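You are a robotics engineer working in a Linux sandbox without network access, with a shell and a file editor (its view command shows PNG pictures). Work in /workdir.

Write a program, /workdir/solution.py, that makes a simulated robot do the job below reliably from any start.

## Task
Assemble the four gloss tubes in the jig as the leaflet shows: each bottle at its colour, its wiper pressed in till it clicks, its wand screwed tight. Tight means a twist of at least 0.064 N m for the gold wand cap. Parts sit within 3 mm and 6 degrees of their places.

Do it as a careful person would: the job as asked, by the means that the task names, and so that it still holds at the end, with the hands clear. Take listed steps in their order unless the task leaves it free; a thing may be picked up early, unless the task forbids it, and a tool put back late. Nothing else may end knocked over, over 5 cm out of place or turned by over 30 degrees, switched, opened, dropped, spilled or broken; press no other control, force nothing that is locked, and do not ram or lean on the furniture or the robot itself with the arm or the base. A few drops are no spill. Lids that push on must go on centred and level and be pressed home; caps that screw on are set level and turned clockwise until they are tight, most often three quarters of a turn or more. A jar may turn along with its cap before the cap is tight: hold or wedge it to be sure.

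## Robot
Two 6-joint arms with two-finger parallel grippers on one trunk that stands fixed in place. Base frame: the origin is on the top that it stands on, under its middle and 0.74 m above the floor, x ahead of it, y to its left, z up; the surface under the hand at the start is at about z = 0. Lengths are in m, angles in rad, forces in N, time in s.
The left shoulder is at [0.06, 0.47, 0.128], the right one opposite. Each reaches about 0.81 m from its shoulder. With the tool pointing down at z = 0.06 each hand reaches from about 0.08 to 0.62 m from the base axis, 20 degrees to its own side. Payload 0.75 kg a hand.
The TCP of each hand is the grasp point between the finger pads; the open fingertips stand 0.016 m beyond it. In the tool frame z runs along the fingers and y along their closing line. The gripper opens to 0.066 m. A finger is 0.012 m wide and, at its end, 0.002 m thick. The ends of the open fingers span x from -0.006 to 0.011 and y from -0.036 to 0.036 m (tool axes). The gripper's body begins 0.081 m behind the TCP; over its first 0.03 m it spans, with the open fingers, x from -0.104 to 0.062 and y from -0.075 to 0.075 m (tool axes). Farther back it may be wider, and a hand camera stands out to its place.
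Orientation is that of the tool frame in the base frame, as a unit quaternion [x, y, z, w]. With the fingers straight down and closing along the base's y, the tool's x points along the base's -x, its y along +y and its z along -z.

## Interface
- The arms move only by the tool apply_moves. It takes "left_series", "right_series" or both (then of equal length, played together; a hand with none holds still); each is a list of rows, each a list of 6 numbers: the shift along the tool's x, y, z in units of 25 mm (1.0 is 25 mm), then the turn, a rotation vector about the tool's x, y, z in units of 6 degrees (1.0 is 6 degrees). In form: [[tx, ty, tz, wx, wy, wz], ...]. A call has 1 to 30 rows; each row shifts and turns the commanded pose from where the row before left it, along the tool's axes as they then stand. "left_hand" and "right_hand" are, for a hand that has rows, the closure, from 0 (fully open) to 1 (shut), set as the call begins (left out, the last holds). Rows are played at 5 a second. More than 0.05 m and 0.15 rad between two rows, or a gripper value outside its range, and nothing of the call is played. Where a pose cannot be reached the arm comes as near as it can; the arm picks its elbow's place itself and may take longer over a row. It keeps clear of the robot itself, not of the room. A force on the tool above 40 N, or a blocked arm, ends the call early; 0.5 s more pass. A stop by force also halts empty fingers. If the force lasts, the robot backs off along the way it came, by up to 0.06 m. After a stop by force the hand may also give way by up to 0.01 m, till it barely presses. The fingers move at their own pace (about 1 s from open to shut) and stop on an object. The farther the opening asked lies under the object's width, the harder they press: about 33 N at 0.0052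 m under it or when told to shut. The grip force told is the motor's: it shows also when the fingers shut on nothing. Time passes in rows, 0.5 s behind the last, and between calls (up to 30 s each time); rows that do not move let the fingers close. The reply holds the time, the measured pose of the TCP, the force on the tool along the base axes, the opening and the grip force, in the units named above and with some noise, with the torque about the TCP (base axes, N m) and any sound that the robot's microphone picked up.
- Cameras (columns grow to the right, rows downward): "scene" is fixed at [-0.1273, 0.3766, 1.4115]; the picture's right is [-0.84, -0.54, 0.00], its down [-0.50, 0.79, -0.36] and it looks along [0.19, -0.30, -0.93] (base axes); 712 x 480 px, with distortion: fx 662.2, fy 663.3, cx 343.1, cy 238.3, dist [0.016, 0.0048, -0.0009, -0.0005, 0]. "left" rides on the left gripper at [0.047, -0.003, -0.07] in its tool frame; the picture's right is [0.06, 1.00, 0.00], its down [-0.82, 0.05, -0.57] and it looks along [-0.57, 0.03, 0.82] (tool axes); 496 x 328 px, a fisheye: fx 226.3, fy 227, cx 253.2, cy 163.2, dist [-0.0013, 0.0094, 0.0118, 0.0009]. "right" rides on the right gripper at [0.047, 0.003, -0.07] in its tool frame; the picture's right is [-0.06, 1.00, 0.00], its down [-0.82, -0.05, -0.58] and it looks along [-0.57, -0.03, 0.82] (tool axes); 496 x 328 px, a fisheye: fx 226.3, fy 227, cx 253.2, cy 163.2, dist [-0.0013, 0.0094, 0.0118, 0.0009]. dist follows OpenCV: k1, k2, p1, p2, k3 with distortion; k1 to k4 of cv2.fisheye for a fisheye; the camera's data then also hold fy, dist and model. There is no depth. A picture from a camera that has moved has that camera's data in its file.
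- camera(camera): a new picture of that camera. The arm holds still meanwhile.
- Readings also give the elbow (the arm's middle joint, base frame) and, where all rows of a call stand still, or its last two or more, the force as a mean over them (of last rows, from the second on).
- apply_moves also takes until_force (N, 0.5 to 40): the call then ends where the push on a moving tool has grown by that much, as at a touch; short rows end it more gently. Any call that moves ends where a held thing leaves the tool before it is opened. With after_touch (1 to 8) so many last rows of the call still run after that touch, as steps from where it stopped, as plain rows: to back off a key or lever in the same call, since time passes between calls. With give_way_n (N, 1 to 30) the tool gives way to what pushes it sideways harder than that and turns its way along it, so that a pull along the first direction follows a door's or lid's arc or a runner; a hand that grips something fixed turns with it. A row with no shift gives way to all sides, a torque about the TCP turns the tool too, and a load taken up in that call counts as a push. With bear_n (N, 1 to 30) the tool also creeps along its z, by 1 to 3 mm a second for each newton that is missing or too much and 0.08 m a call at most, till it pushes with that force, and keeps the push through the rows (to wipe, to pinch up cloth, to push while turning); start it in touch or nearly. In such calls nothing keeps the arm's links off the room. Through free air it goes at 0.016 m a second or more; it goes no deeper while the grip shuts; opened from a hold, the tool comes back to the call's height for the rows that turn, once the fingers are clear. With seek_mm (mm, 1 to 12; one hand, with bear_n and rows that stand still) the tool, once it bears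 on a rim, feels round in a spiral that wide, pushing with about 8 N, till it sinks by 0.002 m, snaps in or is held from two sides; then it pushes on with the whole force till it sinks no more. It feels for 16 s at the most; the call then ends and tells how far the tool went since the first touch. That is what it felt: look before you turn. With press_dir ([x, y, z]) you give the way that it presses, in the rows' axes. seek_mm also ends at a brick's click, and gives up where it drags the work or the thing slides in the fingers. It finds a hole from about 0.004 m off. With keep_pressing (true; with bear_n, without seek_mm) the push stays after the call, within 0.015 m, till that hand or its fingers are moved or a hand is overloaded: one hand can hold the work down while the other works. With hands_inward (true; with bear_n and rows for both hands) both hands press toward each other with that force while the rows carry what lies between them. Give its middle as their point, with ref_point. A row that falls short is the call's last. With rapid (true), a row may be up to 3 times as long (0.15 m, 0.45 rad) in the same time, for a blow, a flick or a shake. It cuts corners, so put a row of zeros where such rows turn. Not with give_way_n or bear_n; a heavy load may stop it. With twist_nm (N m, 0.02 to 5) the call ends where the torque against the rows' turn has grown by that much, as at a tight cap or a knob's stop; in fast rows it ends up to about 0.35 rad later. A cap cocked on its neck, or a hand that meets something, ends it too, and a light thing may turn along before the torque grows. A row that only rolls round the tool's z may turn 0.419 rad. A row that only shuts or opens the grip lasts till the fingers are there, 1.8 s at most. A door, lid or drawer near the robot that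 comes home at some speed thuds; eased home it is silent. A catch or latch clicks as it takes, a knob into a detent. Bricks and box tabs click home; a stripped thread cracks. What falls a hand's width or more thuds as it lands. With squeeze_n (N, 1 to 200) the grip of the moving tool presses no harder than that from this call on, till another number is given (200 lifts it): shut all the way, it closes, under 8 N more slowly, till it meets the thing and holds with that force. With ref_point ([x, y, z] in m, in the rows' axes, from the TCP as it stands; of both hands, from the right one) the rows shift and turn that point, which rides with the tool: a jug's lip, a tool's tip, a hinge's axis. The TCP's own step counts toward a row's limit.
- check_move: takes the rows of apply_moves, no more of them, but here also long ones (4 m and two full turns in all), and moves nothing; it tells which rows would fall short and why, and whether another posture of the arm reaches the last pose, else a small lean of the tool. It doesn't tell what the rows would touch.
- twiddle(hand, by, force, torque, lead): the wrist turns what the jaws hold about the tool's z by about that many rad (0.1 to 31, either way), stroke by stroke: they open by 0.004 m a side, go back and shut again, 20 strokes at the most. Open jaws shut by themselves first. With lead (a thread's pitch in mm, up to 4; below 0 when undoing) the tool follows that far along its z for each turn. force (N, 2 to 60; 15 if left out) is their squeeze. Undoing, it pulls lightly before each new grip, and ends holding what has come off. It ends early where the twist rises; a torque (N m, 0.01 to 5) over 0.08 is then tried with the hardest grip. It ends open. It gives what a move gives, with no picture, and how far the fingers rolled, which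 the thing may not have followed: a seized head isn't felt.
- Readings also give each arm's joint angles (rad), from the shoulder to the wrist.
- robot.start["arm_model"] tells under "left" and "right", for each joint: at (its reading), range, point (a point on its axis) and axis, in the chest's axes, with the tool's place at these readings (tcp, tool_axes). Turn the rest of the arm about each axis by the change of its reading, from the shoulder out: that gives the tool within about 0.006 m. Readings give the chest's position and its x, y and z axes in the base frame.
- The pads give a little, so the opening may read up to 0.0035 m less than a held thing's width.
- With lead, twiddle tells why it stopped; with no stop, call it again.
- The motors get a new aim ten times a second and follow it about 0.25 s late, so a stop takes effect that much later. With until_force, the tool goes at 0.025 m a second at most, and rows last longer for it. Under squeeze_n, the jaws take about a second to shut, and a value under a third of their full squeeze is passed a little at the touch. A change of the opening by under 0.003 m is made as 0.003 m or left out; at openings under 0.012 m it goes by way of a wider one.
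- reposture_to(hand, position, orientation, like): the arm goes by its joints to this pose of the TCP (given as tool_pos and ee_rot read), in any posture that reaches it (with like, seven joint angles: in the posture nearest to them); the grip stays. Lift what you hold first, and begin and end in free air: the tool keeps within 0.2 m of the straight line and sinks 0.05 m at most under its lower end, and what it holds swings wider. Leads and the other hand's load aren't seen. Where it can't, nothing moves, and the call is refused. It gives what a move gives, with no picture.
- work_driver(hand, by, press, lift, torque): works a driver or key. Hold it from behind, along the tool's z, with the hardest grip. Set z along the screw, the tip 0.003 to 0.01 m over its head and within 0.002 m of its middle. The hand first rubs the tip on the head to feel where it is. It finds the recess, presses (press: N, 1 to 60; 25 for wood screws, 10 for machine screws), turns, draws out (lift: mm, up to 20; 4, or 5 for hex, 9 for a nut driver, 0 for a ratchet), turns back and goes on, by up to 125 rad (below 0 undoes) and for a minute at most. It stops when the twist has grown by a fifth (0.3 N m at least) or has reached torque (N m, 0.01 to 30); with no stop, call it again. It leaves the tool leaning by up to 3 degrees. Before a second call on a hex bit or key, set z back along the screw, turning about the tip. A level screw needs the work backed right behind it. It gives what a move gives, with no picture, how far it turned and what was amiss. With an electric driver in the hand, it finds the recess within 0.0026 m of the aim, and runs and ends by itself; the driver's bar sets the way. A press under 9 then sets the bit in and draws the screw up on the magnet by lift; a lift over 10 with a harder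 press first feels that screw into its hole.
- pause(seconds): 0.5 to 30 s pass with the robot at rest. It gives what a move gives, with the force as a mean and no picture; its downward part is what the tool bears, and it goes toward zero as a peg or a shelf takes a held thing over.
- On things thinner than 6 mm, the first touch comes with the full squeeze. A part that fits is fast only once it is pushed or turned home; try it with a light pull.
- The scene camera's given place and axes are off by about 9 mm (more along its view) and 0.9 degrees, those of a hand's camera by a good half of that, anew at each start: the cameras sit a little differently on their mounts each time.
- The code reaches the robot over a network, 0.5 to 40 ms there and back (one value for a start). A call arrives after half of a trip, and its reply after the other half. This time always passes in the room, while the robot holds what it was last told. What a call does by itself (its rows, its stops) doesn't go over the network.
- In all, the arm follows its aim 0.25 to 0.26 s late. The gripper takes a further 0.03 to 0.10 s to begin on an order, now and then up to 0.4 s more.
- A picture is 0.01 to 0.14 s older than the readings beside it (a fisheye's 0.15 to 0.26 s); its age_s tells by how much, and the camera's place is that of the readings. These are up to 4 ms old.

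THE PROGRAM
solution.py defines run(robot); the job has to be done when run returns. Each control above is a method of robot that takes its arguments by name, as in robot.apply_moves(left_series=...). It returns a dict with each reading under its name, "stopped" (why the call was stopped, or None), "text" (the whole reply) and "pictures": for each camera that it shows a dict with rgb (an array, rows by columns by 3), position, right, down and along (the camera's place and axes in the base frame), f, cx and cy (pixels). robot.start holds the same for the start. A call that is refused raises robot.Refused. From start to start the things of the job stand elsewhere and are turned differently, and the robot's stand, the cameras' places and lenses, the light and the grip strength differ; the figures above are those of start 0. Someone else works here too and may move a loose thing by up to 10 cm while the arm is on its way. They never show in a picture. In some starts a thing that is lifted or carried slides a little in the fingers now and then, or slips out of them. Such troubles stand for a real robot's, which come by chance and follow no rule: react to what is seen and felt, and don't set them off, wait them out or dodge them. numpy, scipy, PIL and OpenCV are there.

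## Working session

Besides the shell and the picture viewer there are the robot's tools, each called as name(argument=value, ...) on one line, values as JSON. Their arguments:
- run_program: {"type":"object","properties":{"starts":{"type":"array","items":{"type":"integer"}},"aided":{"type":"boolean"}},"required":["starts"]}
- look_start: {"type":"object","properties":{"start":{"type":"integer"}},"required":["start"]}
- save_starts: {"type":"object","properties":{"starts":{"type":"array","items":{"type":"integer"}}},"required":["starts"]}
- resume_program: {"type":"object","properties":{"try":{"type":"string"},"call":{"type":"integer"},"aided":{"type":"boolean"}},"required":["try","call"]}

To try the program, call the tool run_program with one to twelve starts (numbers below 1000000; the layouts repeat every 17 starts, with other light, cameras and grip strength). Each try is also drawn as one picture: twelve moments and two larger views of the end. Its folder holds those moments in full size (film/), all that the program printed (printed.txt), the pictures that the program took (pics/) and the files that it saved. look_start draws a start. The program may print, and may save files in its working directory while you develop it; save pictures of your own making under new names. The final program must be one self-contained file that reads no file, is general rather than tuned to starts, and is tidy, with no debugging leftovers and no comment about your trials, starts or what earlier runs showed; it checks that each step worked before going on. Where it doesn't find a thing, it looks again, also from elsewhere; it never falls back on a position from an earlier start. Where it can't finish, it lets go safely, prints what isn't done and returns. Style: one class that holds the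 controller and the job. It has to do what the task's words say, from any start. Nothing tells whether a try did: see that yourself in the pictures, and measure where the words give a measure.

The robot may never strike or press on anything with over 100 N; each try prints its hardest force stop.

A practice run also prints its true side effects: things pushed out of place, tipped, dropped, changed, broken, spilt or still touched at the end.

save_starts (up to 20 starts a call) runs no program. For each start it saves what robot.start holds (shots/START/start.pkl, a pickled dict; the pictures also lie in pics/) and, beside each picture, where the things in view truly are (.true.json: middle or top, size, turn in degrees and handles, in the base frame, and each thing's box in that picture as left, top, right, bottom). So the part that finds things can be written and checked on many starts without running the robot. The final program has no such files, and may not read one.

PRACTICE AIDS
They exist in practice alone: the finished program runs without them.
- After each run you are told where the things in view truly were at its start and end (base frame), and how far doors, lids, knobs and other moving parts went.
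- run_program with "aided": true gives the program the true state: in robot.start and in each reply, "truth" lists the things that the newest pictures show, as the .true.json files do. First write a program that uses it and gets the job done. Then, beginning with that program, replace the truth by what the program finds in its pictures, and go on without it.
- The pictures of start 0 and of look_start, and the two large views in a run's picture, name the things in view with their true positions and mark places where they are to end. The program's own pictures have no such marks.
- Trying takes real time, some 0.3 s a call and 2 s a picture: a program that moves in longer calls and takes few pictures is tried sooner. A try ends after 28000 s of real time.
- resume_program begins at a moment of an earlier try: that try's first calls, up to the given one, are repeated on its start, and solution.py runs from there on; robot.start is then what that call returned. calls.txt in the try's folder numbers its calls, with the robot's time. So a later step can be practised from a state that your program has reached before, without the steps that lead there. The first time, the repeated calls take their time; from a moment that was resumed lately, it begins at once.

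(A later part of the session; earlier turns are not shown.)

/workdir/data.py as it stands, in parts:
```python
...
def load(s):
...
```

```bash
cd /workdir && grep -v ' roll \| settle ' runs/013_start5/dev.txt | cut -c1-200 | sed -n 1,215p
```

```text
   0    0    0  prepare
  94  140   68    calibrate left off [-15.   -0.8  10.    1.7  54.6  21.3] mount [-0.8 -0.4 -0.9] right off [ 18.7  -8.7   3.7 -14.2  -5.4  31.5] mount [-1.5 -0.2  7.1] jig err [-6.3  1.2  0. ] tilt 0
  94  140  111    take_stock missing [] hints [] sh 0.87/315 last 0.00/10 n355
  94  140  111  advance purple
  94  140  111    fetch purple
  94  140  111      take purple@[244. 311.  37.] left a14 h55 o44 lean14 side0 c0.5
  97  174  111        see_again purple True err [-10.9   2.   -0.6] tilt 0/0 yaw 1.0 sh 0.58/117 last 0.57/117 n9
 101  179  112        see_again purple True err [-10.9   2.   -1.1] tilt 0/0 yaw 0.8 sh 0.59/115 last 0.59/115 n9
 103  182  112        push True [-0.3  0.4 -0.6] F [-0.9  0.3  3.2]
 104  184  112        fingers 0 -> 23.4 
 108  190  112    see_in_hand purple slid [ 0.2 -0.1  0.4] [-0.1  0.   0.2] | err [-5.1  1.  -0.8] tilt 1/1 yaw 0.6 w23.4 sh 0.75/110 last 0.75/110 n1
 108  190  112    see_tube purple err [-6.6  1.3 -0.1] tilt 0/0 yaw 0.8 sh 0.89/46 last 0.89/46 n9
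 113  196  113    see_in_hand purple slid [ 0.2 -0.1  0.3] [-0.1  0.   0.1] | err [-4.7  1.9 -0.7] tilt 0/0 yaw 0.9 w23.4 sh 0.75/110 last 0.75/110 n1
 113  196  113    see_tube purple err [-6.4  1.3  0. ] tilt 0/0 yaw 0.8 sh 0.91/48 last 0.91/48 n9
 113  196  113    lower left
 116  200  113      push True [0.1 0.4 1.2] F [ 0.7 -1.6  2.6]
 117  201  113      push True [0.1 0.2 1.7] F [-0.1 -1.6  2.4]
 118  203  113      push True [-0.1  0.4  1.8] F [ 0.1 -1.8  2.3]
 119  204  113      push True [-0.   0.6 -2.6] F [ 0.7 -0.3 15. ]
 120  205  113    fingers 44 -> 44.3 
 123  208  113    see_tube purple err [-4.8  2.  -0.3] tilt 0/0 yaw 0.9 sh 0.71/158 last 0.54/106 n10
 123  208  113    seated purple 1 True sh 0.54/106 last 0.54/106 n1
 123  208  113  advance orange
 123  208  113    fetch orange
 123  208  114      take orange@[190. 238.  37.] left a0 h55 o44 lean0 side0 c0.3
 126  213  114        see_again orange True err [-9.6  1.6 -0.5] tilt 0/0 yaw -0.7 sh 0.60/120 last 0.58/120 n9
 130  217  115        see_again orange True err [-9.6  1.5 -0.4] tilt 0/0 yaw 0.0 sh 0.52/117 last 0.50/117 n9
 135  224  115        push True [-1.6  0.  -1.7] F [0.5 0.8 3.7]
 138  227  115        fingers 0 -> 23.4 
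 142  233  115    see_in_hand orange slid [-0.7  0.1  1.3] [-0.5 -0.1  0.1] | err [-5.8  1.5 -1. ] tilt 0/1 yaw 1.0 w23.4 sh 0.64/113 last 0.64/113 n1
 142  233  115    see_tube orange err [-6.6  0.7 -0.3] tilt 0/0 yaw 0.9 sh 0.73/103 last 0.73/103 n9
 148  240  115    see_in_hand orange slid [-0.8  0.   1.3] [-0.3 -0.   0.1] | err [-6.   1.5 -0.5] tilt 0/1 yaw 0.7 w23.4 sh 0.64/112 last 0.64/112 n1
 148  240  116    see_tube orange err [-6.3  1.2 -0.3] tilt 0/0 yaw 0.9 sh 0.66/146 last 0.66/146 n9
 148  240  116    lower left
 154  247  116      push True [-0.1 -0.   1. ] F [-0.4 -1.3  2.4]
 155  248  116      push True [-0.2  0.3  0.9] F [ 0.2 -1.9  2.6]
 156  249  116      push True [-0.1 -0.1  0.6] F [ 0.6 -2.2  3.4]
 157  250  116      push True [ 0.1  0.1 -2. ] F [-1.1 -0.6 10.1]
 158  251  116    fingers 44 -> 44.3 
 161  254  116    see_tube orange err [-5.8  1.8 -0.5] tilt 0/0 yaw 1.0 sh 0.69/303 last 0.58/108 n10
 161  254  116    seated orange 1 True sh 0.58/108 last 0.58/108 n1
 161  254  116  advance red
 161  254  116    fetch red
 161  254  117      take red@[181. 302.  37.] left a0 h55 o44 lean0 side0 c0.3
 164  260  117        see_again red True err [-10.6   1.3  -0.5] tilt 0/0 yaw 0.8 sh 0.44/120 last 0.18/120 n9
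 167  263  117        see_again red True err [-11.    1.3  -0.6] tilt 0/0 yaw 1.3 sh 0.44/117 last 0.44/117 n9
 169  266  117        push True [0.2 0.6 0.9] F [ 0.7 -0.1  3.1]
 170  268  117        fingers 0 -> 23.4 
 174  273  117    see_in_hand red slid [-0.2 -0.1 -0.8] [-0.8  0.2  0.4] | err [-5.9  1.5 -1. ] tilt 1/1 yaw 0.4 w23.4 sh 0.74/111 last 0.74/111 n1
 174  273  118    see_tube red err [-6.4  1.1 -0.7] tilt 0/0 yaw 0.9 sh 0.73/216 last 0.73/216 n9
 177  277  118    see_in_hand red slid [-0.2  0.  -0.8] [-0.6  0.1  0.2] | err [-6.3  0.7 -1.3] tilt 1/0 yaw 1.0 w23.4 sh 0.68/111 last 0.68/111 n1
 177  277  118    see_tube red err [-6.7  1.2 -0.4] tilt 0/0 yaw 0.8 sh 0.75/269 last 0.75/269 n9
 177  277  118    lower left
 179  280  118      push True [-0.5  0.2  1. ] F [ 0.4 -1.5  2. ]
 180  281  118      push True [-0.2 -0.1 -0.1] F [-0.3 -2.1  2.7]
 181  282  118      push True [-0.2 -0.1  0.7] F [ 0.4 -1.7  2.4]
 182  284  118      push True [-0.3  0.2 -2.2] F [-1.5 -1.4 16.3]
 183  285  118    fingers 44 -> 44.3 
 186  287  119    see_tube red err [-6.8  1.9 -0.5] tilt 0/0 yaw 1.0 sh 0.69/448 last 0.56/108 n10
 186  287  119    seated red 1 True sh 0.54/108 last 0.54/108 n1
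 186  287  119  advance pink
 186  287  119    fetch pink
 186  287  119      take pink@[323. 192.  31.] left a0 h55 o44 lean0 side0 c0.1
 189  292  120        see_again pink True err [-8.9  3.3 -0.7] tilt 0/0 yaw 1.3 sh 0.64/134 last 0.64/134 n9
 193  296  120        see_again pink True err [-9.3  3.5 -1.1] tilt 1/0 yaw 0.9 sh 0.71/131 last 0.70/131 n9
 197  302  120        push True [0.2 0.8 0.3] F [-0.3 -0.3  2.7]
 198  303  120        fingers 0 -> 23.4 
 202  308  120    see_in_hand pink slid [-0.4  0.  -1. ] [-0.4  0.5  0.2] | err [-7.   1.2 -1.2] tilt 0/1 yaw 0.3 w23.4 sh 0.69/111 last 0.69/111 n1
 202  308  120    see_tube pink err [-6.2  1.5 -0.4] tilt 0/0 yaw 0.9 sh 0.75/324 last 0.75/324 n9
 208  315  121    see_in_hand pink slid [-0.5  0.  -0.8] [-0.2  0.7  0.3] | err [-7.9  0.8 -0.6] tilt 1/1 yaw 0.8 w23.4 sh 0.61/111 last 0.61/111 n1
 208  315  121    see_tube pink err [-6.6  1.6 -0.2] tilt 0/0 yaw 0.9 sh 0.73/392 last 0.72/392 n9
 208  315  121    lower left
 210  318  121      push True [-0.2  0.6 -0. ] F [ 0.5 -0.4  3.5]
 211  319  121      push True [0.1 0.8 0.9] F [ 1.  -0.3  3.5]
 212  321  121      push True [0.3 0.6 0.6] F [ 0.5 -0.5  2.6]
 213  322  121      push True [ 0.1  0.8 -1.8] F [ 0.8 -1.4 16.6]
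 214  323  121    fingers 44 -> 44.3 
 217  326  122    see_tube pink err [-7.9  1.6 -1.1] tilt 0/0 yaw 1.1 sh 0.73/574 last 0.53/108 n10
 217  326  122    seated pink 1 True sh 0.54/108 last 0.54/108 n1
 217  326  122  advance purple
 217  326  122    fetch wiper
 217  326  125      take wiper@[ 129. -108.    6.] right a0 h12 o32 lean0 side0 c0.5
 221  337  125        see_again wiper True err [-3.7 -0.3  0.2] tilt 0/0 sh 0.92/57 last 0.92/57 n9
 225  343  126        see_again wiper True err [-3.5  0.2  0.2] tilt 0/0 sh 0.72/62 last 0.72/62 n9
 231  350  126        push True [-1.3 -0.5 -0.5] F [1.4 1.3 2.9]
 233  352  126        fingers 0 -> 14.4 
 237  358  127    see_in_hand wiper slid [-0.3  0.1 -0. ] [-0.  -0.7 -0. ] | err [-5.9  2.  -0.2] tilt 0/1 w14.4 sh 0.33/46 last 0.33/46 n1
 237  358  127    see_tube purple err [-5.3  1.2 -0.2] tilt 0/0 yaw 1.0 sh 0.74/383 last 0.58/102 n10
 240  362  127    see_in_hand wiper slid [-0.1  0.  -0.3] [-0.  -0.6 -0. ] | err [-5.8  0.5 -0. ] tilt 0/1 w14.4 sh 0.34/47 last 0.34/47 n1
 240  362  128    see_tube purple err [-4.9  1.1 -0.5] tilt 0/0 yaw 1.1 sh 0.73/237 last 0.38/73 n10
 240  362  128    lower right
 246  369  128      push True [-0.7  0.8  0. ] F [1.1 0.4 2.8]
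 247  370  128      push True [-1.2 -0.8 -2.9] F [0.6 1.  8.5]
 248  372  128    fingers 32 -> 32.4 
 251  375  129    see_tube purple err [-4.2  1.3 -0.3] tilt 1/0 yaw 1.2 sh 0.70/283 last 0.49/112 n10
 251  375  129    seated purple 2 True 
 251  375  129  advance orange
 251  375  129    fetch wiper
 251  375  132      take wiper@[ 163. -301.   14.] right a0 h12 o32 lean0 side0 c0.6
 254  383  132        see_again wiper True err [-1.4  0.3  0.3] tilt 0/0 sh 0.81/57 last 0.81/57 n9
 255  385  133        fingers 25 -> 25.9 
 258  388  133        see_again wiper True err [-0.7  0.7  0.2] tilt 0/0 sh 0.57/62 last 0.55/62 n9
 260  391  133        push True [0.5 0.6 0.5] F [1.1 0.4 3.6]
 261  393  133        fingers 0 -> 14.8 
 265  399  133    see_in_hand wiper slid [-1.4  0.2 -0.8] [ 0.1 -1.  -0. ] | err [-5.9  1.6 -0.5] tilt 1/1 w14.8 sh 0.35/51 last 0.35/51 n1
 265  399  134    see_tube orange err [-5.9  1.2 -0.3] tilt 0/0 yaw 1.0 sh 0.68/567 last 0.57/110 n10
 271  406  134    see_in_hand wiper slid [-1.3  0.4 -1.1] [ 0.1 -1.2 -0. ] | err [-5.4  2.4 -1.1] tilt 0/1 w14.8 sh 0.29/48 last 0.29/48 n1
 271  406  135    see_tube orange err [-6.   1.6 -0.3] tilt 0/0 yaw 0.8 sh 0.67/496 last 0.40/80 n10
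 271  406  135    lower right
 277  413  135      push True [0.4 0.6 0.3] F [1.3 1.7 4.2]
 278  414  135      push True [ 0.1 -0.6 -2.5] F [1.8 1.  6.6]
 279  416  135    fingers 25 -> 24.8 
 282  419  136    see_tube orange err [-5.8  1.3  0.1] tilt 0/0 yaw 1.7 sh 0.74/548 last 0.61/121 n10
 282  419  136    seated orange 2 True 
 282  419  136  advance red
 282  419  136    fetch wiper
 282  419  139      take wiper@[ 106. -277.    6.] right a15 h12 o32 lean15 side0 c0.9
 285  428  139        see_again wiper True err [-1.8 -0.8  0.3] tilt 0/0 sh 0.91/50 last 0.91/50 n9
 285  428  139        see_again wiper False err [-1.9 -0.   0.3] tilt 0/0 sh 0.00/0 last 0.00/0 n1
 285  428  139        see_again wand True err [-4.7  1.8  0.1] tilt 90/90 sh 0.79/47 last 0.79/47 n1
 289  433  140        see_again wiper True err [-1.2 -0.6  0.2] tilt 0/0 sh 0.70/51 last 0.70/51 n9
 291  436  140        push True [-1.8 -1.1 -0.6] F [-0.1  0.8  4.2]
 294  440  140        fingers 0 -> 14.8 
 298  446  140    see_in_hand wiper slid [-0.1  0.3 -1. ] [ 0.  -0.3  0. ] | err [-7.5  1.4 -0.2] tilt 1/2 w14.8 sh 0.41/41 last 0.41/41 n1
 298  446  141    see_tube red err [-6.9  1.6 -0.7] tilt 0/0 yaw 1.1 sh 0.74/283 last 0.56/76 n10
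 301  450  141    see_in_hand wiper slid [ 0.2  0.3 -1.6] [ 0.  -0.5  0. ] | err [-7.1  2.1  0.2] tilt 1/2 w14.8 sh 0.44/40 last 0.44/40 n1
 301  450  142    see_tube red err [-6.8  1.4 -0.2] tilt 1/0 yaw 1.0 sh 0.70/238 last 0.49/48 n10
 301  450  142    lower right
 307  458  142      push True [ 0.4 -1.  -0.2] F [1.9 1.5 4.9]
 308  459  142      push True [ 0.2 -1.6 -4.2] F [1.  1.3 9.2]
 309  461  142    fingers 32 -> 31.7 
 312  463  143    see_tube red err [-6.7  0.9 -0.2] tilt 0/0 yaw 0.8 sh 0.72/343 last 0.63/119 n10
 312  463  143    seated red 2 True 
 312  463  143  advance pink
 312  463  143    fetch wiper
 312  463  145      take wiper@[ 103. -231.    6.] right a15 h12 o32 lean15 side0 c3.2
 315  472  145        see_again wiper True err [-1.7 -0.1  0.3] tilt 0/0 sh 0.91/50 last 0.37/22 n9
 315  472  145        see_again wand True err [-4.   0.2  0.1] tilt 90/90 sh 0.78/111 last 0.78/111 n1
 318  476  146        see_again wiper True err [-1.6 -0.3  0.2] tilt 0/0 sh 0.73/51 last 0.68/51 n9
 323  482  146        push True [-1.5 -0.9 -0.6] F [-0.9  0.9  3. ]
 325  484  146        fingers 0 -> 29.9 
 326  486  146        fingers 32 -> 31.7 
 326  486  146        !! take the wiper is not where it was shares 
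 326  486  146      !! fetch the wiper is not where it was shares 
 326  486  146    !! advance the wiper is not where it was shares 
 326  486  146  recover
 327  488  146  advance pink
 336  500  150    take_stock missing [] hints [] sh 0.83/186 last 0.12/137 n180
 336  500  150    fetch wiper
 336  500  153      take wiper@[ 103. -231.    6.] right a15 h12 o25 lean15 side0 c4.5
 339  513  153        see_again wiper True err [-2.  -0.3  0.2] tilt 0/0 sh 0.91/50 last 0.91/50 n9
 339  513  153        see_again wand True err [-2.8  0.3 -0.1] tilt 90/90 sh 0.82/153 last 0.82/153 n1
 340  515  153        fingers 32 -> 31.7 
 343  518  154        see_again wiper True err [-2.  -0.4  0.2] tilt 0/0 sh 0.76/53 last 0.76/53 n9
 349  525  154        push True [-1.9  0.1 -1. ] F [-1.5  0.   3.7]
 352  529  154        fingers 0 -> 14.4 
 356  538  154    see_in_hand wiper slid [1.4 0.4 0.4] [ 0.  -0.1  0. ] | err [-7.4  1.1 -0.8] tilt 0/1 w14.4 sh 0.27/38 last 0.27/38 n1
 356  538  155    see_tube pink err [-7.6  1.4 -0.8] tilt 0/0 yaw 0.9 sh 0.73/114 last 0.52/60 n10
 361  544  155    see_in_hand wiper slid [1.3 0.5 0.1] [ 0.  -0.2  0. ] | err [-8.1  1.  -0.6] tilt 0/1 w14.4 sh 0.28/37 last 0.28/37 n1
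 361  544  156    see_tube pink err [-7.9  1.7 -1.1] tilt 0/0 yaw 0.9 sh 0.72/111 last 0.38/67 n10
 361  544  156    lower right
 363  548  156      push True [-0.3  0.5  1.1] F [-0.5 -6.5  1.4]
 364  549  156      push True [-0.8 -0.  -2.6] F [-1.8 -2.2  9.3]
 365  551  156    fingers 32 -> 32.4 
 368  554  157    see_tube pink err [-7.7  1.3 -0.4] tilt 0/0 yaw 1.2 sh 0.77/209 last 0.66/118 n10
 368  554  157    seated pink 2 True 
 368  554  157  advance purple
 368  554  157    press purple
 371  559  158      see_tube purple err [-5.1  1.3 -0.2] tilt 0/0 yaw 1.0 sh 0.71/610 last 0.61/121 n10
 371  559  158      seated purple 2 True 
 374  563  159      see_tube purple err [-4.9  1.1 -0.2] tilt 0/0 yaw 0.7 sh 0.66/601 last 0.61/121 n10
 375  567  159      fingers 10 -> 10.4 
 381  573  159      push True [ 0.2 -0.6 -0.4] F [0.  0.5 3.6]
 382  574  159      # None ['heard: snap']
 382  574  159      push True [-0.2 -2.  -5.2] F [-1.4  0.5 15.9]
 383  576  159  advance orange
 383  576  159    press orange
 386  579  160      see_tube orange err [-5.7  1.2 -0.1] tilt 0/0 yaw 1.7 sh 0.68/601 last 0.60/121 n10
 386  579  160      seated orange 2 True 
 389  582  162      see_tube orange err [-5.4  1.4  0.3] tilt 0/0 yaw 1.6 sh 0.67/572 last 0.63/121 n10
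 390  586  162      fingers 10 -> 10.4 
 395  591  162      push True [ 0.2 -0.2  0.4] F [ 0.  -1.9  4.1]
 396  592  162      push True [-0.3 -2.2 -5.6] F [ 0.8  2.  17. ]
 397  593  162      # None ['heard: snap']
 397  593  162      push True [-0.5 -2.1 -9.9] F [-0.9  1.8 19.2]
 398  595  162  advance red
 398  595  162    press red
 402  604  163      see_tube red err [-6.7  1.5 -0.5] tilt 1/0 yaw 0.9 sh 0.78/375 last 0.66/114 n10
 402  604  163      seated red 2 True 
 405  608  164      see_tube red err [-6.6  1.6 -0.4] tilt 0/0 yaw 0.8 sh 0.77/356 last 0.68/114 n10
 406  611  164      fingers 10 -> 8.6 
 411  616  164      push True [-0.6 -0.3 -0.2] F [ 0.  -1.9  1.9]
 412  617  164      push True [-1.2  0.5 -5.2] F [ 0.4 -1.8 15.6]
 413  618  164      # None ['heard: snap']
 413  618  164      push True [-1.2  0.9 -9.4] F [-0.9  1.8 19.1]
 414  619  164  advance pink
 414  619  164    press pink
 417  622  165      see_tube pink err [-7.7  1.6 -0.6] tilt 0/0 yaw 0.9 sh 0.79/452 last 0.73/123 n10
 417  622  165      seated pink 2 True 
 420  626  166      see_tube pink err [-7.5  1.5 -0.9] tilt 0/0 yaw 1.1 sh 0.79/405 last 0.72/122 n10
 421  629  166      fingers 10 -> 9.0 
 427  635  166      push True [-0.1  0.3 -0.8] F [-0.1 -0.6  1.5]
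 428  636  166      push True [-0.7  1.4 -5.7] F [ 1.1 -1.8 15.7]
 429  637  166      # None ['heard: snap']
 429  637  166      push True [-0.8  1.2 -9.6] F [ 0.   0.2 22.7]
 430  638  166  advance purple
 430  638  166    fetch wand
 430  638  171      take wand@[350. -66.  11.] left a61 h16 o38 lean29 side0 c2.5
 433  648  172        see_again wand True err [-4.7  3.3 -0.4] tilt 90/90 sh 0.91/123 last 0.29/124 n9
 436  652  172        see_again wand True err [-4.6  3.  -0.5] tilt 90/90 sh 0.86/142 last 0.86/142 n9
 438  655  172        push True [-1.1 -0.4 -0.9] F [ 1.3 -1.5  1.8]
 440  657  172        fingers 0 -> 20.9 
 444  665  172    see_in_hand wand slid [-1.  -0.   0.1] [ 0.  -0.5  0.2] | err [-4.8  2.1 -0.9] tilt 1/0 w20.9 sh 0.58/104 last 0.58/104 n1
 444  665  173    see_tube purple err [-4.7  1.2 -0.5] tilt 0/0 yaw 1.0 sh 0.70/261 last 0.62/122 n10
 447  670  174    see_in_hand wand slid [-1.  -0.  -0.2] [-0.1  0.3 -0.4] | err [-4.5  2.  -1.2] tilt 1/0 w20.9 sh 0.65/102 last 0.65/102 n1
```

```bash
cd /workdir && sed -n 174,183p runs/013_start5/dev.txt | cut -c1-200; sed -n 52,80p runs/013_start12/dev.txt | cut -c1-200;  sed -n 48,72p runs/013_start13/dev.txt | cut -c1-200; cat rp.py; python - <<'E'
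import pickle
L=pickle.load(open('runs/013_start5/log.pkl','rb'))
for i in range(323,328):
    n,kw,r,_=L[i]; print(i,n,{k:v for k,v in kw.items() if 'series' not in k}, r['t'], r['right_grip_width'], r['right_gripper_force'], r['right_ft_force'])
print(L[325][2]['text'])
E
```

```text
 316  475  146        settle [ 0.  -1.1 -1.5 -0.7  0.  -0.2] 
 318  476  146        see_again wiper True err [-1.6 -0.3  0.2] tilt 0/0 sh 0.73/51 last 0.68/51 n9
 322  481  146        settle [ 0.5  0.5  0.5  0.1  0.2 -0. ] 
 323  482  146        push True [-1.5 -0.9 -0.6] F [-0.9  0.9  3. ]
 324  483  146        settle [-0.7  0.4  1.1  0.  -0.2  0.2] 
 325  484  146        fingers 0 -> 29.9 
 326  486  146        fingers 32 -> 31.7 
 326  486  146        !! take the wiper is not where it was shares 
 326  486  146      !! fetch the wiper is not where it was shares 
 326  486  146    !! advance the wiper is not where it was shares 
 149  234  113    fingers 44 -> 44.1 
 152  237  114    see_tube orange err [-2.   1.  -0.3] tilt 0/0 yaw -0.5 sh 0.65/294 last 0.50/108 n10
 152  237  114    seated orange 1 True sh 0.45/71 last 0.45/71 n1
 152  237  114  advance red
 152  237  114    fetch red
 152  237  114      take red@[252. 295.  37.] left a0 h55 o44 lean0 side0 c0.2
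 155  242  114        see_again red True err [-4.7  0.5 -0.6] tilt 0/0 yaw -0.3 sh 0.46/120 last 0.15/120 n9
 158  246  114        settle [ 0.2 -0.2 -0.9  0.2  0.2  0.3] 
 160  248  115        see_again red False err [-4.7  0.5 -0.6] tilt 0/0 yaw -0.3 sh 0.40/118 last 0.40/118 n9
 160  248  115        !! take the red bottle is not where it was shares 
 160  248  115      !! fetch the red bottle is not where it was shares 
 160  248  115    !! advance the red bottle is not where it was shares 
 160  248  115  recover
 161  249  115  advance red
 170  260  116    take_stock missing [] hints [] sh 0.50/278 last 0.08/315 n4
 170  260  116    fetch red
 170  260  116      take red@[250. 296.  37.] left a0 h55 o34 lean0 side0 c0.4
 173  266  116        see_again red True err [-5.   0.4 -0.5] tilt 0/0 yaw -0.0 sh 0.48/120 last 0.48/120 n9
 174  268  116        fingers 44 -> 44.1 
 175  270  116        settle [ 0.4 -0.1 -1.1 -0.1  0.  -0. ] 
 177  271  117        see_again red True err [-5.   0.5 -0.4] tilt 0/0 yaw -0.3 sh 0.39/118 last 0.39/118 n9
 179  274  117        settle [0.  0.3 0.3 0.1 0.1 0. ] 
 180  275  117        push True [ 0.6  0.2 -0.2] F [-0.2  0.1  3.2]
 180  275  117        settle [ 0.6  0.2 -0.2  0.1  0.  -0.2] 
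 181  277  117        fingers 0 -> 23.1 
 185  282  117    see_in_hand red slid [-2.   0.   0.7] [0.  0.4 0.2] | err [-1.7  1.6 -1.1] tilt 1/1 yaw 0.3 w23.1 sh 0.77/112 last 0.77/112 n1
 185  282  117    see_tube red err [-2.2  1.3 -0.1] tilt 0/0 yaw 0.4 sh 0.82/359 last 0.81/359 n9
 186  284  117    settle [ 0.8 -0.2 -0.4 -0.2 -0.2 -0.3] 
 188  286  117    see_in_hand red slid [-2.3  0.1  1.1] [-0.1  0.5 -0. ] | err [-1.2  1.5 -1.6] tilt 1/0 yaw -0.2 w23.1 sh 0.78/112 last 0.78/112 n1
 149  244  114      push True [-0.4  0.3 -1.9] F [ 0.8 -3.  14.5]
 150  246  114    fingers 44 -> 44.1 
 153  248  115    see_tube orange err [-0.7 -0.5 -0.1] tilt 0/0 yaw 0.2 sh 0.67/306 last 0.52/108 n10
 153  248  115    seated orange 1 True sh 0.55/108 last 0.55/108 n1
 153  248  115  advance red
 153  248  115    fetch red
 153  248  115      take red@[  9. 298.  31.] left a0 h55 o44 lean0 side0 c0.3
 156  256  116        see_again red False err [-1.4 -1.1 -0.5] tilt 0/0 yaw 0.6 sh 0.41/134 last 0.15/134 n9
 156  256  116        !! take the red bottle is not where it was shares 
 156  256  116      !! fetch the red bottle is not where it was shares 
 156  256  116    !! advance the red bottle is not where it was shares 
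 156  256  116  recover
 156  256  116  advance red
 165  268  116    take_stock missing [] hints [] sh 0.52/375 last 0.52/375 n1
 165  268  116    fetch red
 165  268  117      take red@[  9. 299.  31.] left a0 h55 o44 lean0 side0 c0.4
 168  274  117        see_again red True err [-1.4 -1.1 -0.6] tilt 0/0 yaw 0.4 sh 0.42/134 last 0.16/134 n9
 169  276  117        settle [-0.2  0.1 -0.6  0.1  0.  -0.3] 
 171  278  117        see_again red True err [-1.5 -1.2 -0.8] tilt 0/0 yaw 0.6 sh 0.45/132 last 0.43/132 n9
 172  279  117        settle [-0.3  0.3 -0.1  0.1 -0.1 -0.3] 
 173  281  117        push True [-0.5 -0.6 -0.3] F [ 0.9 -0.4  3.3]
 173  281  117        settle [-0.5 -0.6 -0.3  0.2  0.  -0.3] 
 174  282  117        fingers 0 -> 23.2 
 178  289  118    see_in_hand red slid [-1.2  0.   0.8] [-0.3  0.4  0.2] | err [-1.4 -0.5 -1.2] tilt 1/0 yaw -0.0 w23.2 sh 0.70/113 last 0.70/113 n1
 178  289  118    see_tube red err [-0.7 -0.5  0.2] tilt 0/0 yaw 0.2 sh 0.75/228 last 0.75/228 n9
"offline: rebuild the job at a snapshot of a run"
import pickle,glob,numpy as np,cv2,util,copy
from PIL import Image
from core import *
from vz import draw
np.set_printoptions(precision=1,suppress=True,linewidth=200)
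class Dummy:
    class Refused(Exception): pass
class Run:
    def __init__(s,name):
        s.dir=glob.glob('/workdir/runs/%s'%name)[0]; s.log=pickle.load(open(s.dir+'/log.pkl','rb')); s.snaps=pickle.load(open(s.dir+'/snaps.pkl','rb'))
        F=sorted((f for f in glob.glob(s.dir+'/pics/*.png') if '/000_' not in f),key=lambda f:int(f.split('/')[-1].split('_')[0])); C=[i for i,e in enumerate(s.log) if e[0]=='camera']
        assert len(F)==len(C),(len(F),len(C)); s.files=dict(zip(C,F))
    def rgb(s,call): return np.array(Image.open(s.files[call]).convert('RGB'))
    def view(s,job,v):
        v=Record(**vars(v)); v.lens={**v.lens,'rgb':s.rgb(v.lens['call'])}; job.develop(v); return v
    def truth(s,call): return s.log[call][2].get('truth')
    def job(s,st,views=False):
        r=Dummy(); r.start=s.log[0][2]; job=GlossTubeJob(r); st=copy.deepcopy(st); job.reading=st['reading']
        th=lambda d:Record(**d,pieces=SHAPES[d['kind']])
        for h,a in st['arms'].items(): job.arms[h]=Record(**{**a,'held':th(a['held']) if a['held'] else None})
        job.things=[th(t) for t in st['things']]; job.jig=job.things[0]
        for c,k in st['stages'].items(): job.set_stage(c,k)
        job.unseen=UNSEEN if st['unseen'] else []; job.tries=st['tries']; job.hints=st['hints']
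        job.views=[s.view(job,v) for v in st['views']] if views else []
        return job
    def at(s,call,name,views=False,k=0):
        c,n,st,args=[x for x in s.snaps if x[0]==call and x[1]==name][k]; job=s.job(st,views)
        return job,[s.view(job,a) if hasattr(a,'lens') else job.things[a[1]] if isinstance(a,tuple) and a and isinstance(a[0],str) else a for a in args]
    def calls(s,name): return [x[0] for x in s.snaps if x[1]==name]
def zoom(v,things,point,r=70,z=3):
    u=np.round(project(v,np.asarray(point,float))).astype(int).clip(0,[495,327]); im=np.pad(draw(v,things,z),((r*z,)*2,(r*z,)*2,(0,0))); return im[u[1]*z:(u[1]+2*r)*z,u[0]*z:(u[0]+2*r)*z]
323 apply_moves {} 482.2 0.0317 0.1 [-0.9, 0.9, 3.0]
324 apply_moves {} 483.2 0.032 0.1 [1.1, 1.0, 2.5]
325 apply_moves {'right_hand': 1.0, 'squeeze_n': 15} 484.4 0.0299 14.0 [1.5, -1.5, 6.3]
326 apply_moves {'right_hand': 0.5151515151515151} 486.3 0.0317 0.2 [-1.1, -0.7, -0.5]
327 apply_moves {} 488.3 0.0317 0.0 [0.0, 1.1, -4.2]
t: 484.4
left_tool_pos: [0.266, 0.3623, 0.2426]
left_ee_rot: [0.247, 0.969, -0.003, 0.005]
left_ft_force: [-0.3, -0.3, 0.2]
left_mean force: [0.03, -0.05, 0.05]
left_moment: [0.02, 0.0, 0.0]
left_grip_width: 0.0443
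left_gripper_force: 0.0
left_joint angles: [0.478, -0.424, 0.0, 1.939, 0.003, 1.616, -0.021]
left_elbow: [-0.001, 0.5019, 0.4262]
right_tool_pos: [0.1103, -0.2278, 0.019]
right_ee_rot: [-0.379, 0.915, -0.046, -0.131]
right_ft_force: [1.5, -1.5, 6.3]
right_mean force: [0.56, -1.16, 4.24]
right_moment: [0.03, -0.01, 0.03]
right_grip_width: 0.0299
right_gripper_force: 14.0
right_joint angles: [1.253, 0.073, 0.0, 2.283, 0.162, 1.037, 0.367]
right_elbow: [0.0849, -0.3929, 0.4231]
right joints allow a turn about the tool's z of: [2.618, -3.316]
chest position: [0.0001, -0.0, 0.1281]
chest axes: [[1.0, 0.0, 0.0], [0.0, 1.0, 0.0], [0.0, 0.0, 1.0]]
```

```bash
cd /workdir && grep -v ' settle ' runs/013_start5/dev.txt | cut -c1-200 | awk '$1>=444' | sed -n 1,400p | awk '/ roll /{printf "%s(%s) ", $NF, $5; next}{print}' | cut -c1-900
```

```text
 444  665  172    see_in_hand wand slid [-1.  -0.   0.1] [ 0.  -0.5  0.2] | err [-4.8  2.1 -0.9] tilt 1/0 w20.9 sh 0.58/104 last 0.58/104 n1
 444  665  173    see_tube purple err [-4.7  1.2 -0.5] tilt 0/0 yaw 1.0 sh 0.70/261 last 0.62/122 n10
 447  670  174    see_in_hand wand slid [-1.  -0.  -0.2] [-0.1  0.3 -0.4] | err [-4.5  2.  -1.2] tilt 1/0 w20.9 sh 0.65/102 last 0.65/102 n1
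 447  670  175    see_tube purple err [-4.7  1.5 -0.7] tilt 0/0 yaw 1.0 sh 0.66/175 last 0.58/112 n10
 447  670  175    lower left
 449  673  175      push True [-0.5  0.1  0.1] F [0.2 0.4 2.2]
 450  674  175      push True [-0.8  0.8 -1.6] F [1.1 0.4 2. ]
 451  676  175      push True [-0.5  0.5 -1.6] F [ 0.7 -0.3  1.6]
 452  677  175      push True [ 0.2  0.6 -0.7] F [ 0.7 -0.7  1.5]
 453  679  175      push True [ 0.3  1.  -1.3] F [ 0.3 -1.3  2. ]
 454  680  175      push True [ 0.7 -0.  -0.9] F [0.1 0.9 2.1]
 455  681  175    fingers 38 -> 37.8 
 458  684  176    see_tube purple err [-4.6  1.5 -0.5] tilt 0/0 yaw 1.3 sh 0.75/110 last 0.75/110 n10
 458  684  176    seated purple 4 True sh 0.82/80 last 0.82/80 n1
 458  684  176  advance orange
 458  684  176    fetch wand
 458  684  181      take wand@[ 118. -218.   11.] right a61 h16 o38 lean29 side-0 c3.5
 462  701  182        see_again wand True err [-3.1  0.7 -0.2] tilt 90/90 sh 0.92/123 last 0.90/123 n9
 465  705  182        see_again wand True err [-3.1  0.7 -0.1] tilt 90/90 sh 0.91/142 last 0.91/142 n9
 469  710  182        push True [-0.8 -2.1 -0.8] F [0.8 0.  3.2]
 472  714  182        fingers 0 -> 20.9 
 476  722  183    see_in_hand wand slid [-1.8 -0.1 -0. ] [ 0.1 -2.9  0.1] | err [-7.5  0.6 -1.4] tilt 3/2 w20.9 sh 0.68/103 last 0.68/103 n1
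 476  722  184    see_tube orange err [-5.5  0.9 -0.5] tilt 0/0 yaw 0.7 sh 0.76/198 last 0.64/115 n10
 479  726  184    see_in_hand wand slid [-1.4 -0.1 -1. ] [ 0.2 -0.4  0.5] | err [-6.2  1.8 -0.4] tilt 2/2 w20.9 sh 0.65/96 last 0.65/96 n1
 479  726  185    see_tube orange err [-5.3  1.  -0.3] tilt 0/0 yaw 0.8 sh 0.73/255 last 0.61/114 n10
 479  726  185    lower right
 481  730  185      push True [ 0.3 -0.2  0.8] F [-0.4  1.2  2.9]
 482  732  185      push True [0.1 1.1 0.4] F [-0.5  0.5  3.1]
 483  733  185      push True [-0.2  0.6 -0.2] F [-1.3  1.6  2.5]
 484  734  185      push True [-0.2  0.7 -0.5] F [-1.2  1.8  2.3]
 485  736  185      push True [-0.6  0.2  0.4] F [-0.6  1.4  2.4]
 486  737  185      push True [-0.8 -0.1 -0.7] F [-1.8 -0.6  3.7]
 487  738  185    fingers 38 -> 37.8 
 490  741  187    see_tube orange err [-6.   0.9 -1.3] tilt 0/0 yaw 0.8 sh 0.77/308 last 0.72/110 n10
 490  741  187    seated orange 4 True sh 0.70/80 last 0.70/80 n1
 490  741  187  advance red
 490  741  187    fetch wand
 490  741  194      take wand@[ 344. -248.   11.] right a78 h9 o36 lean12 side0 c2.8
 493  758  194        see_again wand True err [-1.6  4.8  0.2] tilt 89/90 sh 0.81/150 last 0.75/150 n9
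 497  763  195        see_again wand True err [-1.7  4.5  1.2] tilt 90/90 sh 0.78/147 last 0.72/147 n9
 499  766  195        push True [-0.1 -1.6 -0.6] F [0.4 0.3 2.9]
 501  768  195        fingers 0 -> 20.9 
 502  770  195      put_down right
 505  776  195        see_in_hand wand slid [-0.1 -0.  -2.6] [-0.  -0.4 -0.2] | err [-6.4  2.6  1.6] tilt 91/91 w20.9 sh 0.94/117 last 0.94/117 n1
 511  784  195        push True [ 0.8 -1.5 -3.5] F [-0.5  1.4 10.8]
 512  786  195        fingers 36 -> 36.0 
 513  788  195    fetch wand
 513  788  202      take wand@[320.   0.  11.] left a70 h16 o38 lean20 side0 c3.8
 517  806  202        see_again wand True err [-6.1  1.4 -0.3] tilt 89/90 sh 0.92/148 last 0.92/148 n9
 520  810  203        see_again wand True err [-6.7  2.3 -0.2] tilt 90/90 sh 0.91/146 last 0.91/146 n9
 526  818  203        push True [0.6 1.3 0.8] F [ 1.6 -2.5  2.6]
 529  821  203        fingers 0 -> 20.9 
 533  830  204    see_in_hand wand slid [ 0.3 -0.1  1.8] [-0.  -0.2 -0. ] | err [-7.2  1.7 -1.1] tilt 0/0 w20.9 sh 0.94/114 last 0.94/114 n1
 533  830  205    see_tube red err [-7.7  1.7 -0.3] tilt 0/0 yaw 0.7 sh 0.76/200 last 0.61/121 n10
 536  835  205    see_in_hand wand slid [ 0.2 -0.1  2.1] [-0.  -0.5  0. ] | err [-6.9  2.3 -1.8] tilt 0/0 w20.9 sh 0.80/114 last 0.80/114 n1
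 536  835  207    see_tube red err [-7.6  2.1 -0.8] tilt 0/0 yaw 0.8 sh 0.74/206 last 0.59/110 n10
 536  835  207    lower left
 542  844  207      push True [0.4 0.5 0.1] F [-0.9 -0.1  3.1]
 543  845  207      push True [ 0.7  0.2 -0. ] F [-0.6 -0.8  2.2]
 544  846  207      push True [-0.2  0.8 -0.6] F [-1.1 -0.4  2.1]
 545  848  207      push True [-1.1 -0.3 -2.2] F [-0.2 -0.1  2.4]
 546  849  207      push True [-1.1 -1.  -1.4] F [-0.5 -0.5  2.5]
 547  850  207      push True [-1.  -0.8 -0.5] F [-0.3  2.2  2.6]
 548  852  207    fingers 38 -> 38.2 
 551  854  208    see_tube red err [-7.4  2.2 -0.9] tilt 0/0 yaw 1.2 sh 0.80/255 last 0.73/112 n10
 551  854  208    seated red 4 True sh 0.81/80 last 0.81/80 n1
 551  854  208  advance pink
 551  854  208    fetch wand
 551  854  218      take wand@[274.  75.  11.] left a90 h-10 o13 lean0 side0 c4.2
 555  876  218        see_again wand True err [-7.   3.8 -0.4] tilt 90/90 sh 0.85/152 last 0.85/152 n9
 558  881  220        see_again wand True err [-7.   3.7 -0.4] tilt 89/90 sh 0.90/150 last 0.88/150 n9
 564  888  220        push True [-1.9 -0.  -0.8] F [ 1.2 -0.3  1.7]
 567  891  220        fingers 0 -> 4.3 
 568  893  220      put_down left
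 572  907  224        see_in_hand wand slid [-0.3 -0.1 -1.6] [-0.1 -0.   0.1] | err [-5.5  2.3  0.7] tilt 90/90 w4.3 sh 0.83/107 last 0.83/107 n1
 577  914  224        push True [-1.2  0.3  0.3] F [ 4.1 -8.5 11.3]
 578  916  224        fingers 13 -> 13.3 
 579  918  224    fetch wand
 579  918  228      take wand@[320.   0.  11.] left a70 h16 o38 lean20 side0 c2.4
 582  925  229        see_again wand True err [-5.7  3.4  0.5] tilt 90/90 sh 0.93/147 last 0.92/147 n9
 585  930  230        see_again wand True err [-5.7  3.  -0.2] tilt 90/90 sh 0.81/146 last 0.80/146 n9
 589  935  230        push True [ 1.8 -0.6 -1. ] F [-0.8 -0.8  2.2]
 592  939  230        fingers 0 -> 20.9 
 596  948  231    see_in_hand wand slid [-1.4 -0.  -0.5] [ 0.  -0.2 -0. ] | err [-7.9  2.3 -0.7] tilt 0/0 w20.9 sh 0.90/110 last 0.90/110 n1
 596  948  233    see_tube pink err [-8.3  1.8 -0.7] tilt 0/0 yaw 0.4 sh 0.74/189 last 0.64/121 n10
 600  954  233    see_in_hand wand slid [-1.5 -0.  -0.4] [ 0.  -0.1 -0.1] | err [-8.   1.7 -1.3] tilt 0/0 w20.9 sh 0.77/110 last 0.77/110 n1
 600  954  234    see_tube pink err [-8.5  1.7 -1.1] tilt 0/0 yaw 0.7 sh 0.75/216 last 0.61/111 n10
 600  954  234    lower left
 602  959  234      push True [-0.4 -0.6  0.7] F [-0.9  0.   1.6]
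 603  960  234      push True [-0.5 -0.9 -0.1] F [-1.  -0.8  2.4]
 604  961  234      push True [-0.9 -0.4  1. ] F [-1.5 -0.1  2.1]
 605  962  234      push True [-0.9  0.7  2.1] F [0.6 0.1 2.3]
 606  964  234      push True [-0.7 -0.6  1.6] F [ 0.1 -0.5  2.8]
 607  965  234      push True [-0.7  0.2 -0.5] F [-0.8  2.2  5.7]
 608  966  234    fingers 38 -> 37.8 
 611  969  236    see_tube pink err [-8.5  1.7 -1. ] tilt 0/0 yaw 0.8 sh 0.89/275 last 0.82/111 n10
 611  969  236    seated pink 4 True sh 0.85/80 last 0.85/80 n1
 611  969  236  advance purple
 611  969  236    screw purple
 615  981  238      see_tube purple err [-4.7  1.2 -0.8] tilt 0/0 yaw 0.9 sh 0.73/599 last 0.69/118 n10
 615  981  238      seated purple 4 True sh 0.84/76 last 0.84/76 n1
 618  986  240      see_tube purple err [-4.5  1.3 -0.7] tilt 0/0 yaw 1.1 sh 0.74/118 last 0.74/118 n10
 624  995  240      fingers 37 -> 36.7 
-0.02(-2.11) 0.00(0.05) 0.02(0.05)  630 1002  240      fingers 0 -> 20.5 
0.04(0.33) 0.01(0.33) -0.04(0.33) -0.01(0.33) 0.00(0.33) -0.01(0.33) 0.02(0.33) 0.02(0.33) 0.03(0.33) 0.01(0.33) 0.04(0.33) 0.03(0.33) 0.05(0.33) -0.01(0.33) 0.00(0.33) 0.02(0.33) 0.04(0.26)  648 1021  240      fingers 37 -> 37.4 
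0.03(-5.61) 0.02(0.05) 0.02(0.05)  655 1032  240      fingers 0 -> 20.5 
0.01(0.33) 0.03(0.33) 0.01(0.33) 0.02(0.33) 0.03(0.33) 0.04(0.33) 0.02(0.33) 0.02(0.33) 0.05(0.33) 0.03(0.33) 0.02(0.33) -0.03(0.33) 0.04(0.33) 0.03(0.33) 0.06(0.33) 0.00(0.33) 0.04(0.23)  673 1051  240      fingers 37 -> 37.4 
-0.05(-5.60) 0.02(0.05) 0.03(0.05)  679 1060  240      fingers 0 -> 20.9 
0.03(0.33) -0.01(0.33) 0.04(0.33) 0.13(0.33) 0.14(0.10) 0.14(0.10)  686 1068  240      fingers 37 -> 36.7 
 689 1070  243      see_tube purple err [-5.   1.8 -0.7] tilt 0/0 yaw 1.9 sh 0.84/250 last 0.74/110 n10
 689 1070  243      seated purple 5 True sh 0.77/80 last 0.77/80 n1
 689 1070  243  advance orange
 689 1070  243    screw orange
 692 1077  246      see_tube orange err [-5.7  1.2 -0.7] tilt 0/0 yaw 0.8 sh 0.79/357 last 0.70/111 n10
 692 1077  246      seated orange 4 True sh 0.70/80 last 0.70/80 n1
 695 1083  248      see_tube orange err [-6.   1.4 -1. ] tilt 0/0 yaw 1.0 sh 0.82/330 last 0.72/111 n10
 701 1092  248      fingers 37 -> 36.7 
-0.01(-1.37) -0.01(0.05) 0.00(0.05)  707 1098  248      fingers 0 -> 20.9 
-0.01(0.33) 0.03(0.33) 0.01(0.33) 0.00(0.33) 0.04(0.33) 0.00(0.33) 0.03(0.33) 0.04(0.33) 0.04(0.33) 0.04(0.33) 0.01(0.33) 0.02(0.33) 0.06(0.33) -0.01(0.10) 0.04(0.10) 0.06(0.10) 0.06(0.10) 0.05(0.10) 0.05(0.10) 0.00(0.10) 0.04(0.33) 0.03(0.21)  730 1122  248      fingers 37 -> 36.7 
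0.00(-5.61) 0.02(0.05) 0.02(0.05)  735 1130  248      fingers 0 -> 20.5 
0.03(0.33) 0.03(0.33) 0.03(0.33) 0.01(0.33) 0.05(0.33) 0.05(0.33) 0.02(0.33) 0.03(0.33) 0.00(0.33) 0.05(0.33) 0.02(0.33) 0.02(0.33) 0.00(0.33) 0.00(0.33) 0.00(0.33) 0.02(0.33) 0.01(0.23)  753 1149  248      fingers 37 -> 37.4 
0.01(-5.61) 0.02(0.05) 0.04(0.05)  759 1159  248      fingers 0 -> 20.9 
0.02(0.33) 0.00(0.33) 0.06(0.33) 0.10(0.33) 0.09(0.10) 0.08(0.10) 0.13(0.10) 0.24(0.10)  768 1168  248      fingers 37 -> 36.7 
 771 1171  251      see_tube orange err [-5.6  1.7 -0.4] tilt 1/0 yaw 1.0 sh 0.77/355 last 0.64/111 n10
 771 1171  251      seated orange 5 True sh 0.59/80 last 0.59/80 n1
 771 1171  251  advance red
 771 1171  251    screw red
 775 1182  254      see_tube red err [-6.8  1.4 -1.5] tilt 1/0 yaw 0.8 sh 0.85/387 last 0.76/110 n10
 775 1182  254      seated red 4 True sh 0.74/80 last 0.74/80 n1
 780 1190  256      see_tube red err [-6.6  1.6 -1. ] tilt 0/0 yaw 0.8 sh 0.88/347 last 0.80/110 n10
 786 1199  256      fingers 37 -> 36.7 
0.00(-2.13) 0.01(0.05) 0.01(0.05)  793 1208  256      fingers 0 -> 20.5 
0.00(0.33) 0.02(0.33) 0.02(0.33) 0.01(0.33) 0.03(0.33) 0.01(0.33) 0.01(0.33) 0.02(0.33) 0.03(0.33) 0.01(0.33) 0.04(0.33) 0.02(0.33) 0.05(0.33) 0.02(0.33) 0.03(0.33) 0.00(0.33) 0.02(0.22)  811 1226  256      fingers 37 -> 36.7 
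0.02(-5.61) 0.00(0.05) -0.01(0.05)  818 1237  256      fingers 0 -> 20.2 
0.03(0.33) 0.08(0.33) 0.02(0.10) 0.05(0.10) 0.01(0.10) 0.03(0.33) 0.01(0.33) 0.02(0.33) 0.04(0.33) 0.01(0.33) 0.00(0.33) 0.04(0.33) 0.05(0.33) 0.06(0.33) 0.03(0.33) 0.02(0.33) 0.02(0.33) 0.03(0.33) 0.02(0.26)  838 1258  257      fingers 37 -> 37.4 
0.00(-5.61) 0.04(0.05) 0.01(0.05)  844 1268  257      fingers 0 -> 20.5 
-0.01(0.33) 0.03(0.33) 0.05(0.33) 0.04(0.33) 0.30(0.33) 0.24(0.10) 0.18(0.10)  852 1276  257      fingers 37 -> 37.4 
 855 1278  260      see_tube red err [-6.5  1.6 -1.1] tilt 0/0 yaw 2.1 sh 0.81/439 last 0.65/111 n10
 855 1278  260      seated red 5 True sh 0.62/80 last 0.62/80 n1
 855 1278  260  advance pink
 855 1278  260    screw pink
 858 1285  263      see_tube pink err [-7.4  1.3 -1.3] tilt 0/0 yaw 0.9 sh 0.84/555 last 0.69/116 n10
 858 1285  263      seated pink 4 True sh 0.68/80 last 0.68/80 n1
 861 1291  266      see_tube pink err [-7.7  1.3 -1.6] tilt 0/0 yaw 0.8 sh 0.83/519 last 0.78/117 n10
 867 1301  266      fingers 37 -> 37.4 
-0.07(-1.66) 0.06(0.05) 0.00(0.05)  872 1308  266      fingers 0 -> 20.9 
0.02(0.33) 0.00(0.33) 0.08(0.33) 0.01(0.33) 0.02(0.33) 0.04(0.33) -0.01(0.33) 0.04(0.33) 0.03(0.33) 0.04(0.33) 0.05(0.33) 0.03(0.33) 0.04(0.33) 0.00(0.33) 0.02(0.33) 0.00(0.33) 0.05(0.23)  890 1327  266      fingers 37 -> 36.7 
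-0.03(-5.61) 0.04(0.05) 0.04(0.05)  896 1336  266      fingers 0 -> 20.5 
0.02(0.33) 0.00(0.33) 0.02(0.33) 0.00(0.33) 0.03(0.33) -0.01(0.33) 0.05(0.33) 0.06(0.33) 0.00(0.33) 0.06(0.33) 0.01(0.33) -0.01(0.33) 0.02(0.33) 0.08(0.33) 0.04(0.33) 0.03(0.33) 0.00(0.23)  914 1355  266      fingers 37 -> 37.1 
0.01(-5.61) 0.01(0.05) -0.03(0.05)  919 1363  266      fingers 0 -> 20.5 
0.03(0.33) 0.03(0.33) 0.05(0.33) 0.10(0.33) 0.11(0.10) 0.14(0.10) 0.12(0.10)  927 1372  266      fingers 37 -> 36.4 
 930 1374  269      see_tube pink err [-7.1  1.5 -1.3] tilt 0/0 yaw 0.8 sh 0.83/560 last 0.64/116 n10
 930 1374  269      seated pink 5 True sh 0.62/80 last 0.62/80 n1
 931 1381  269  end
```

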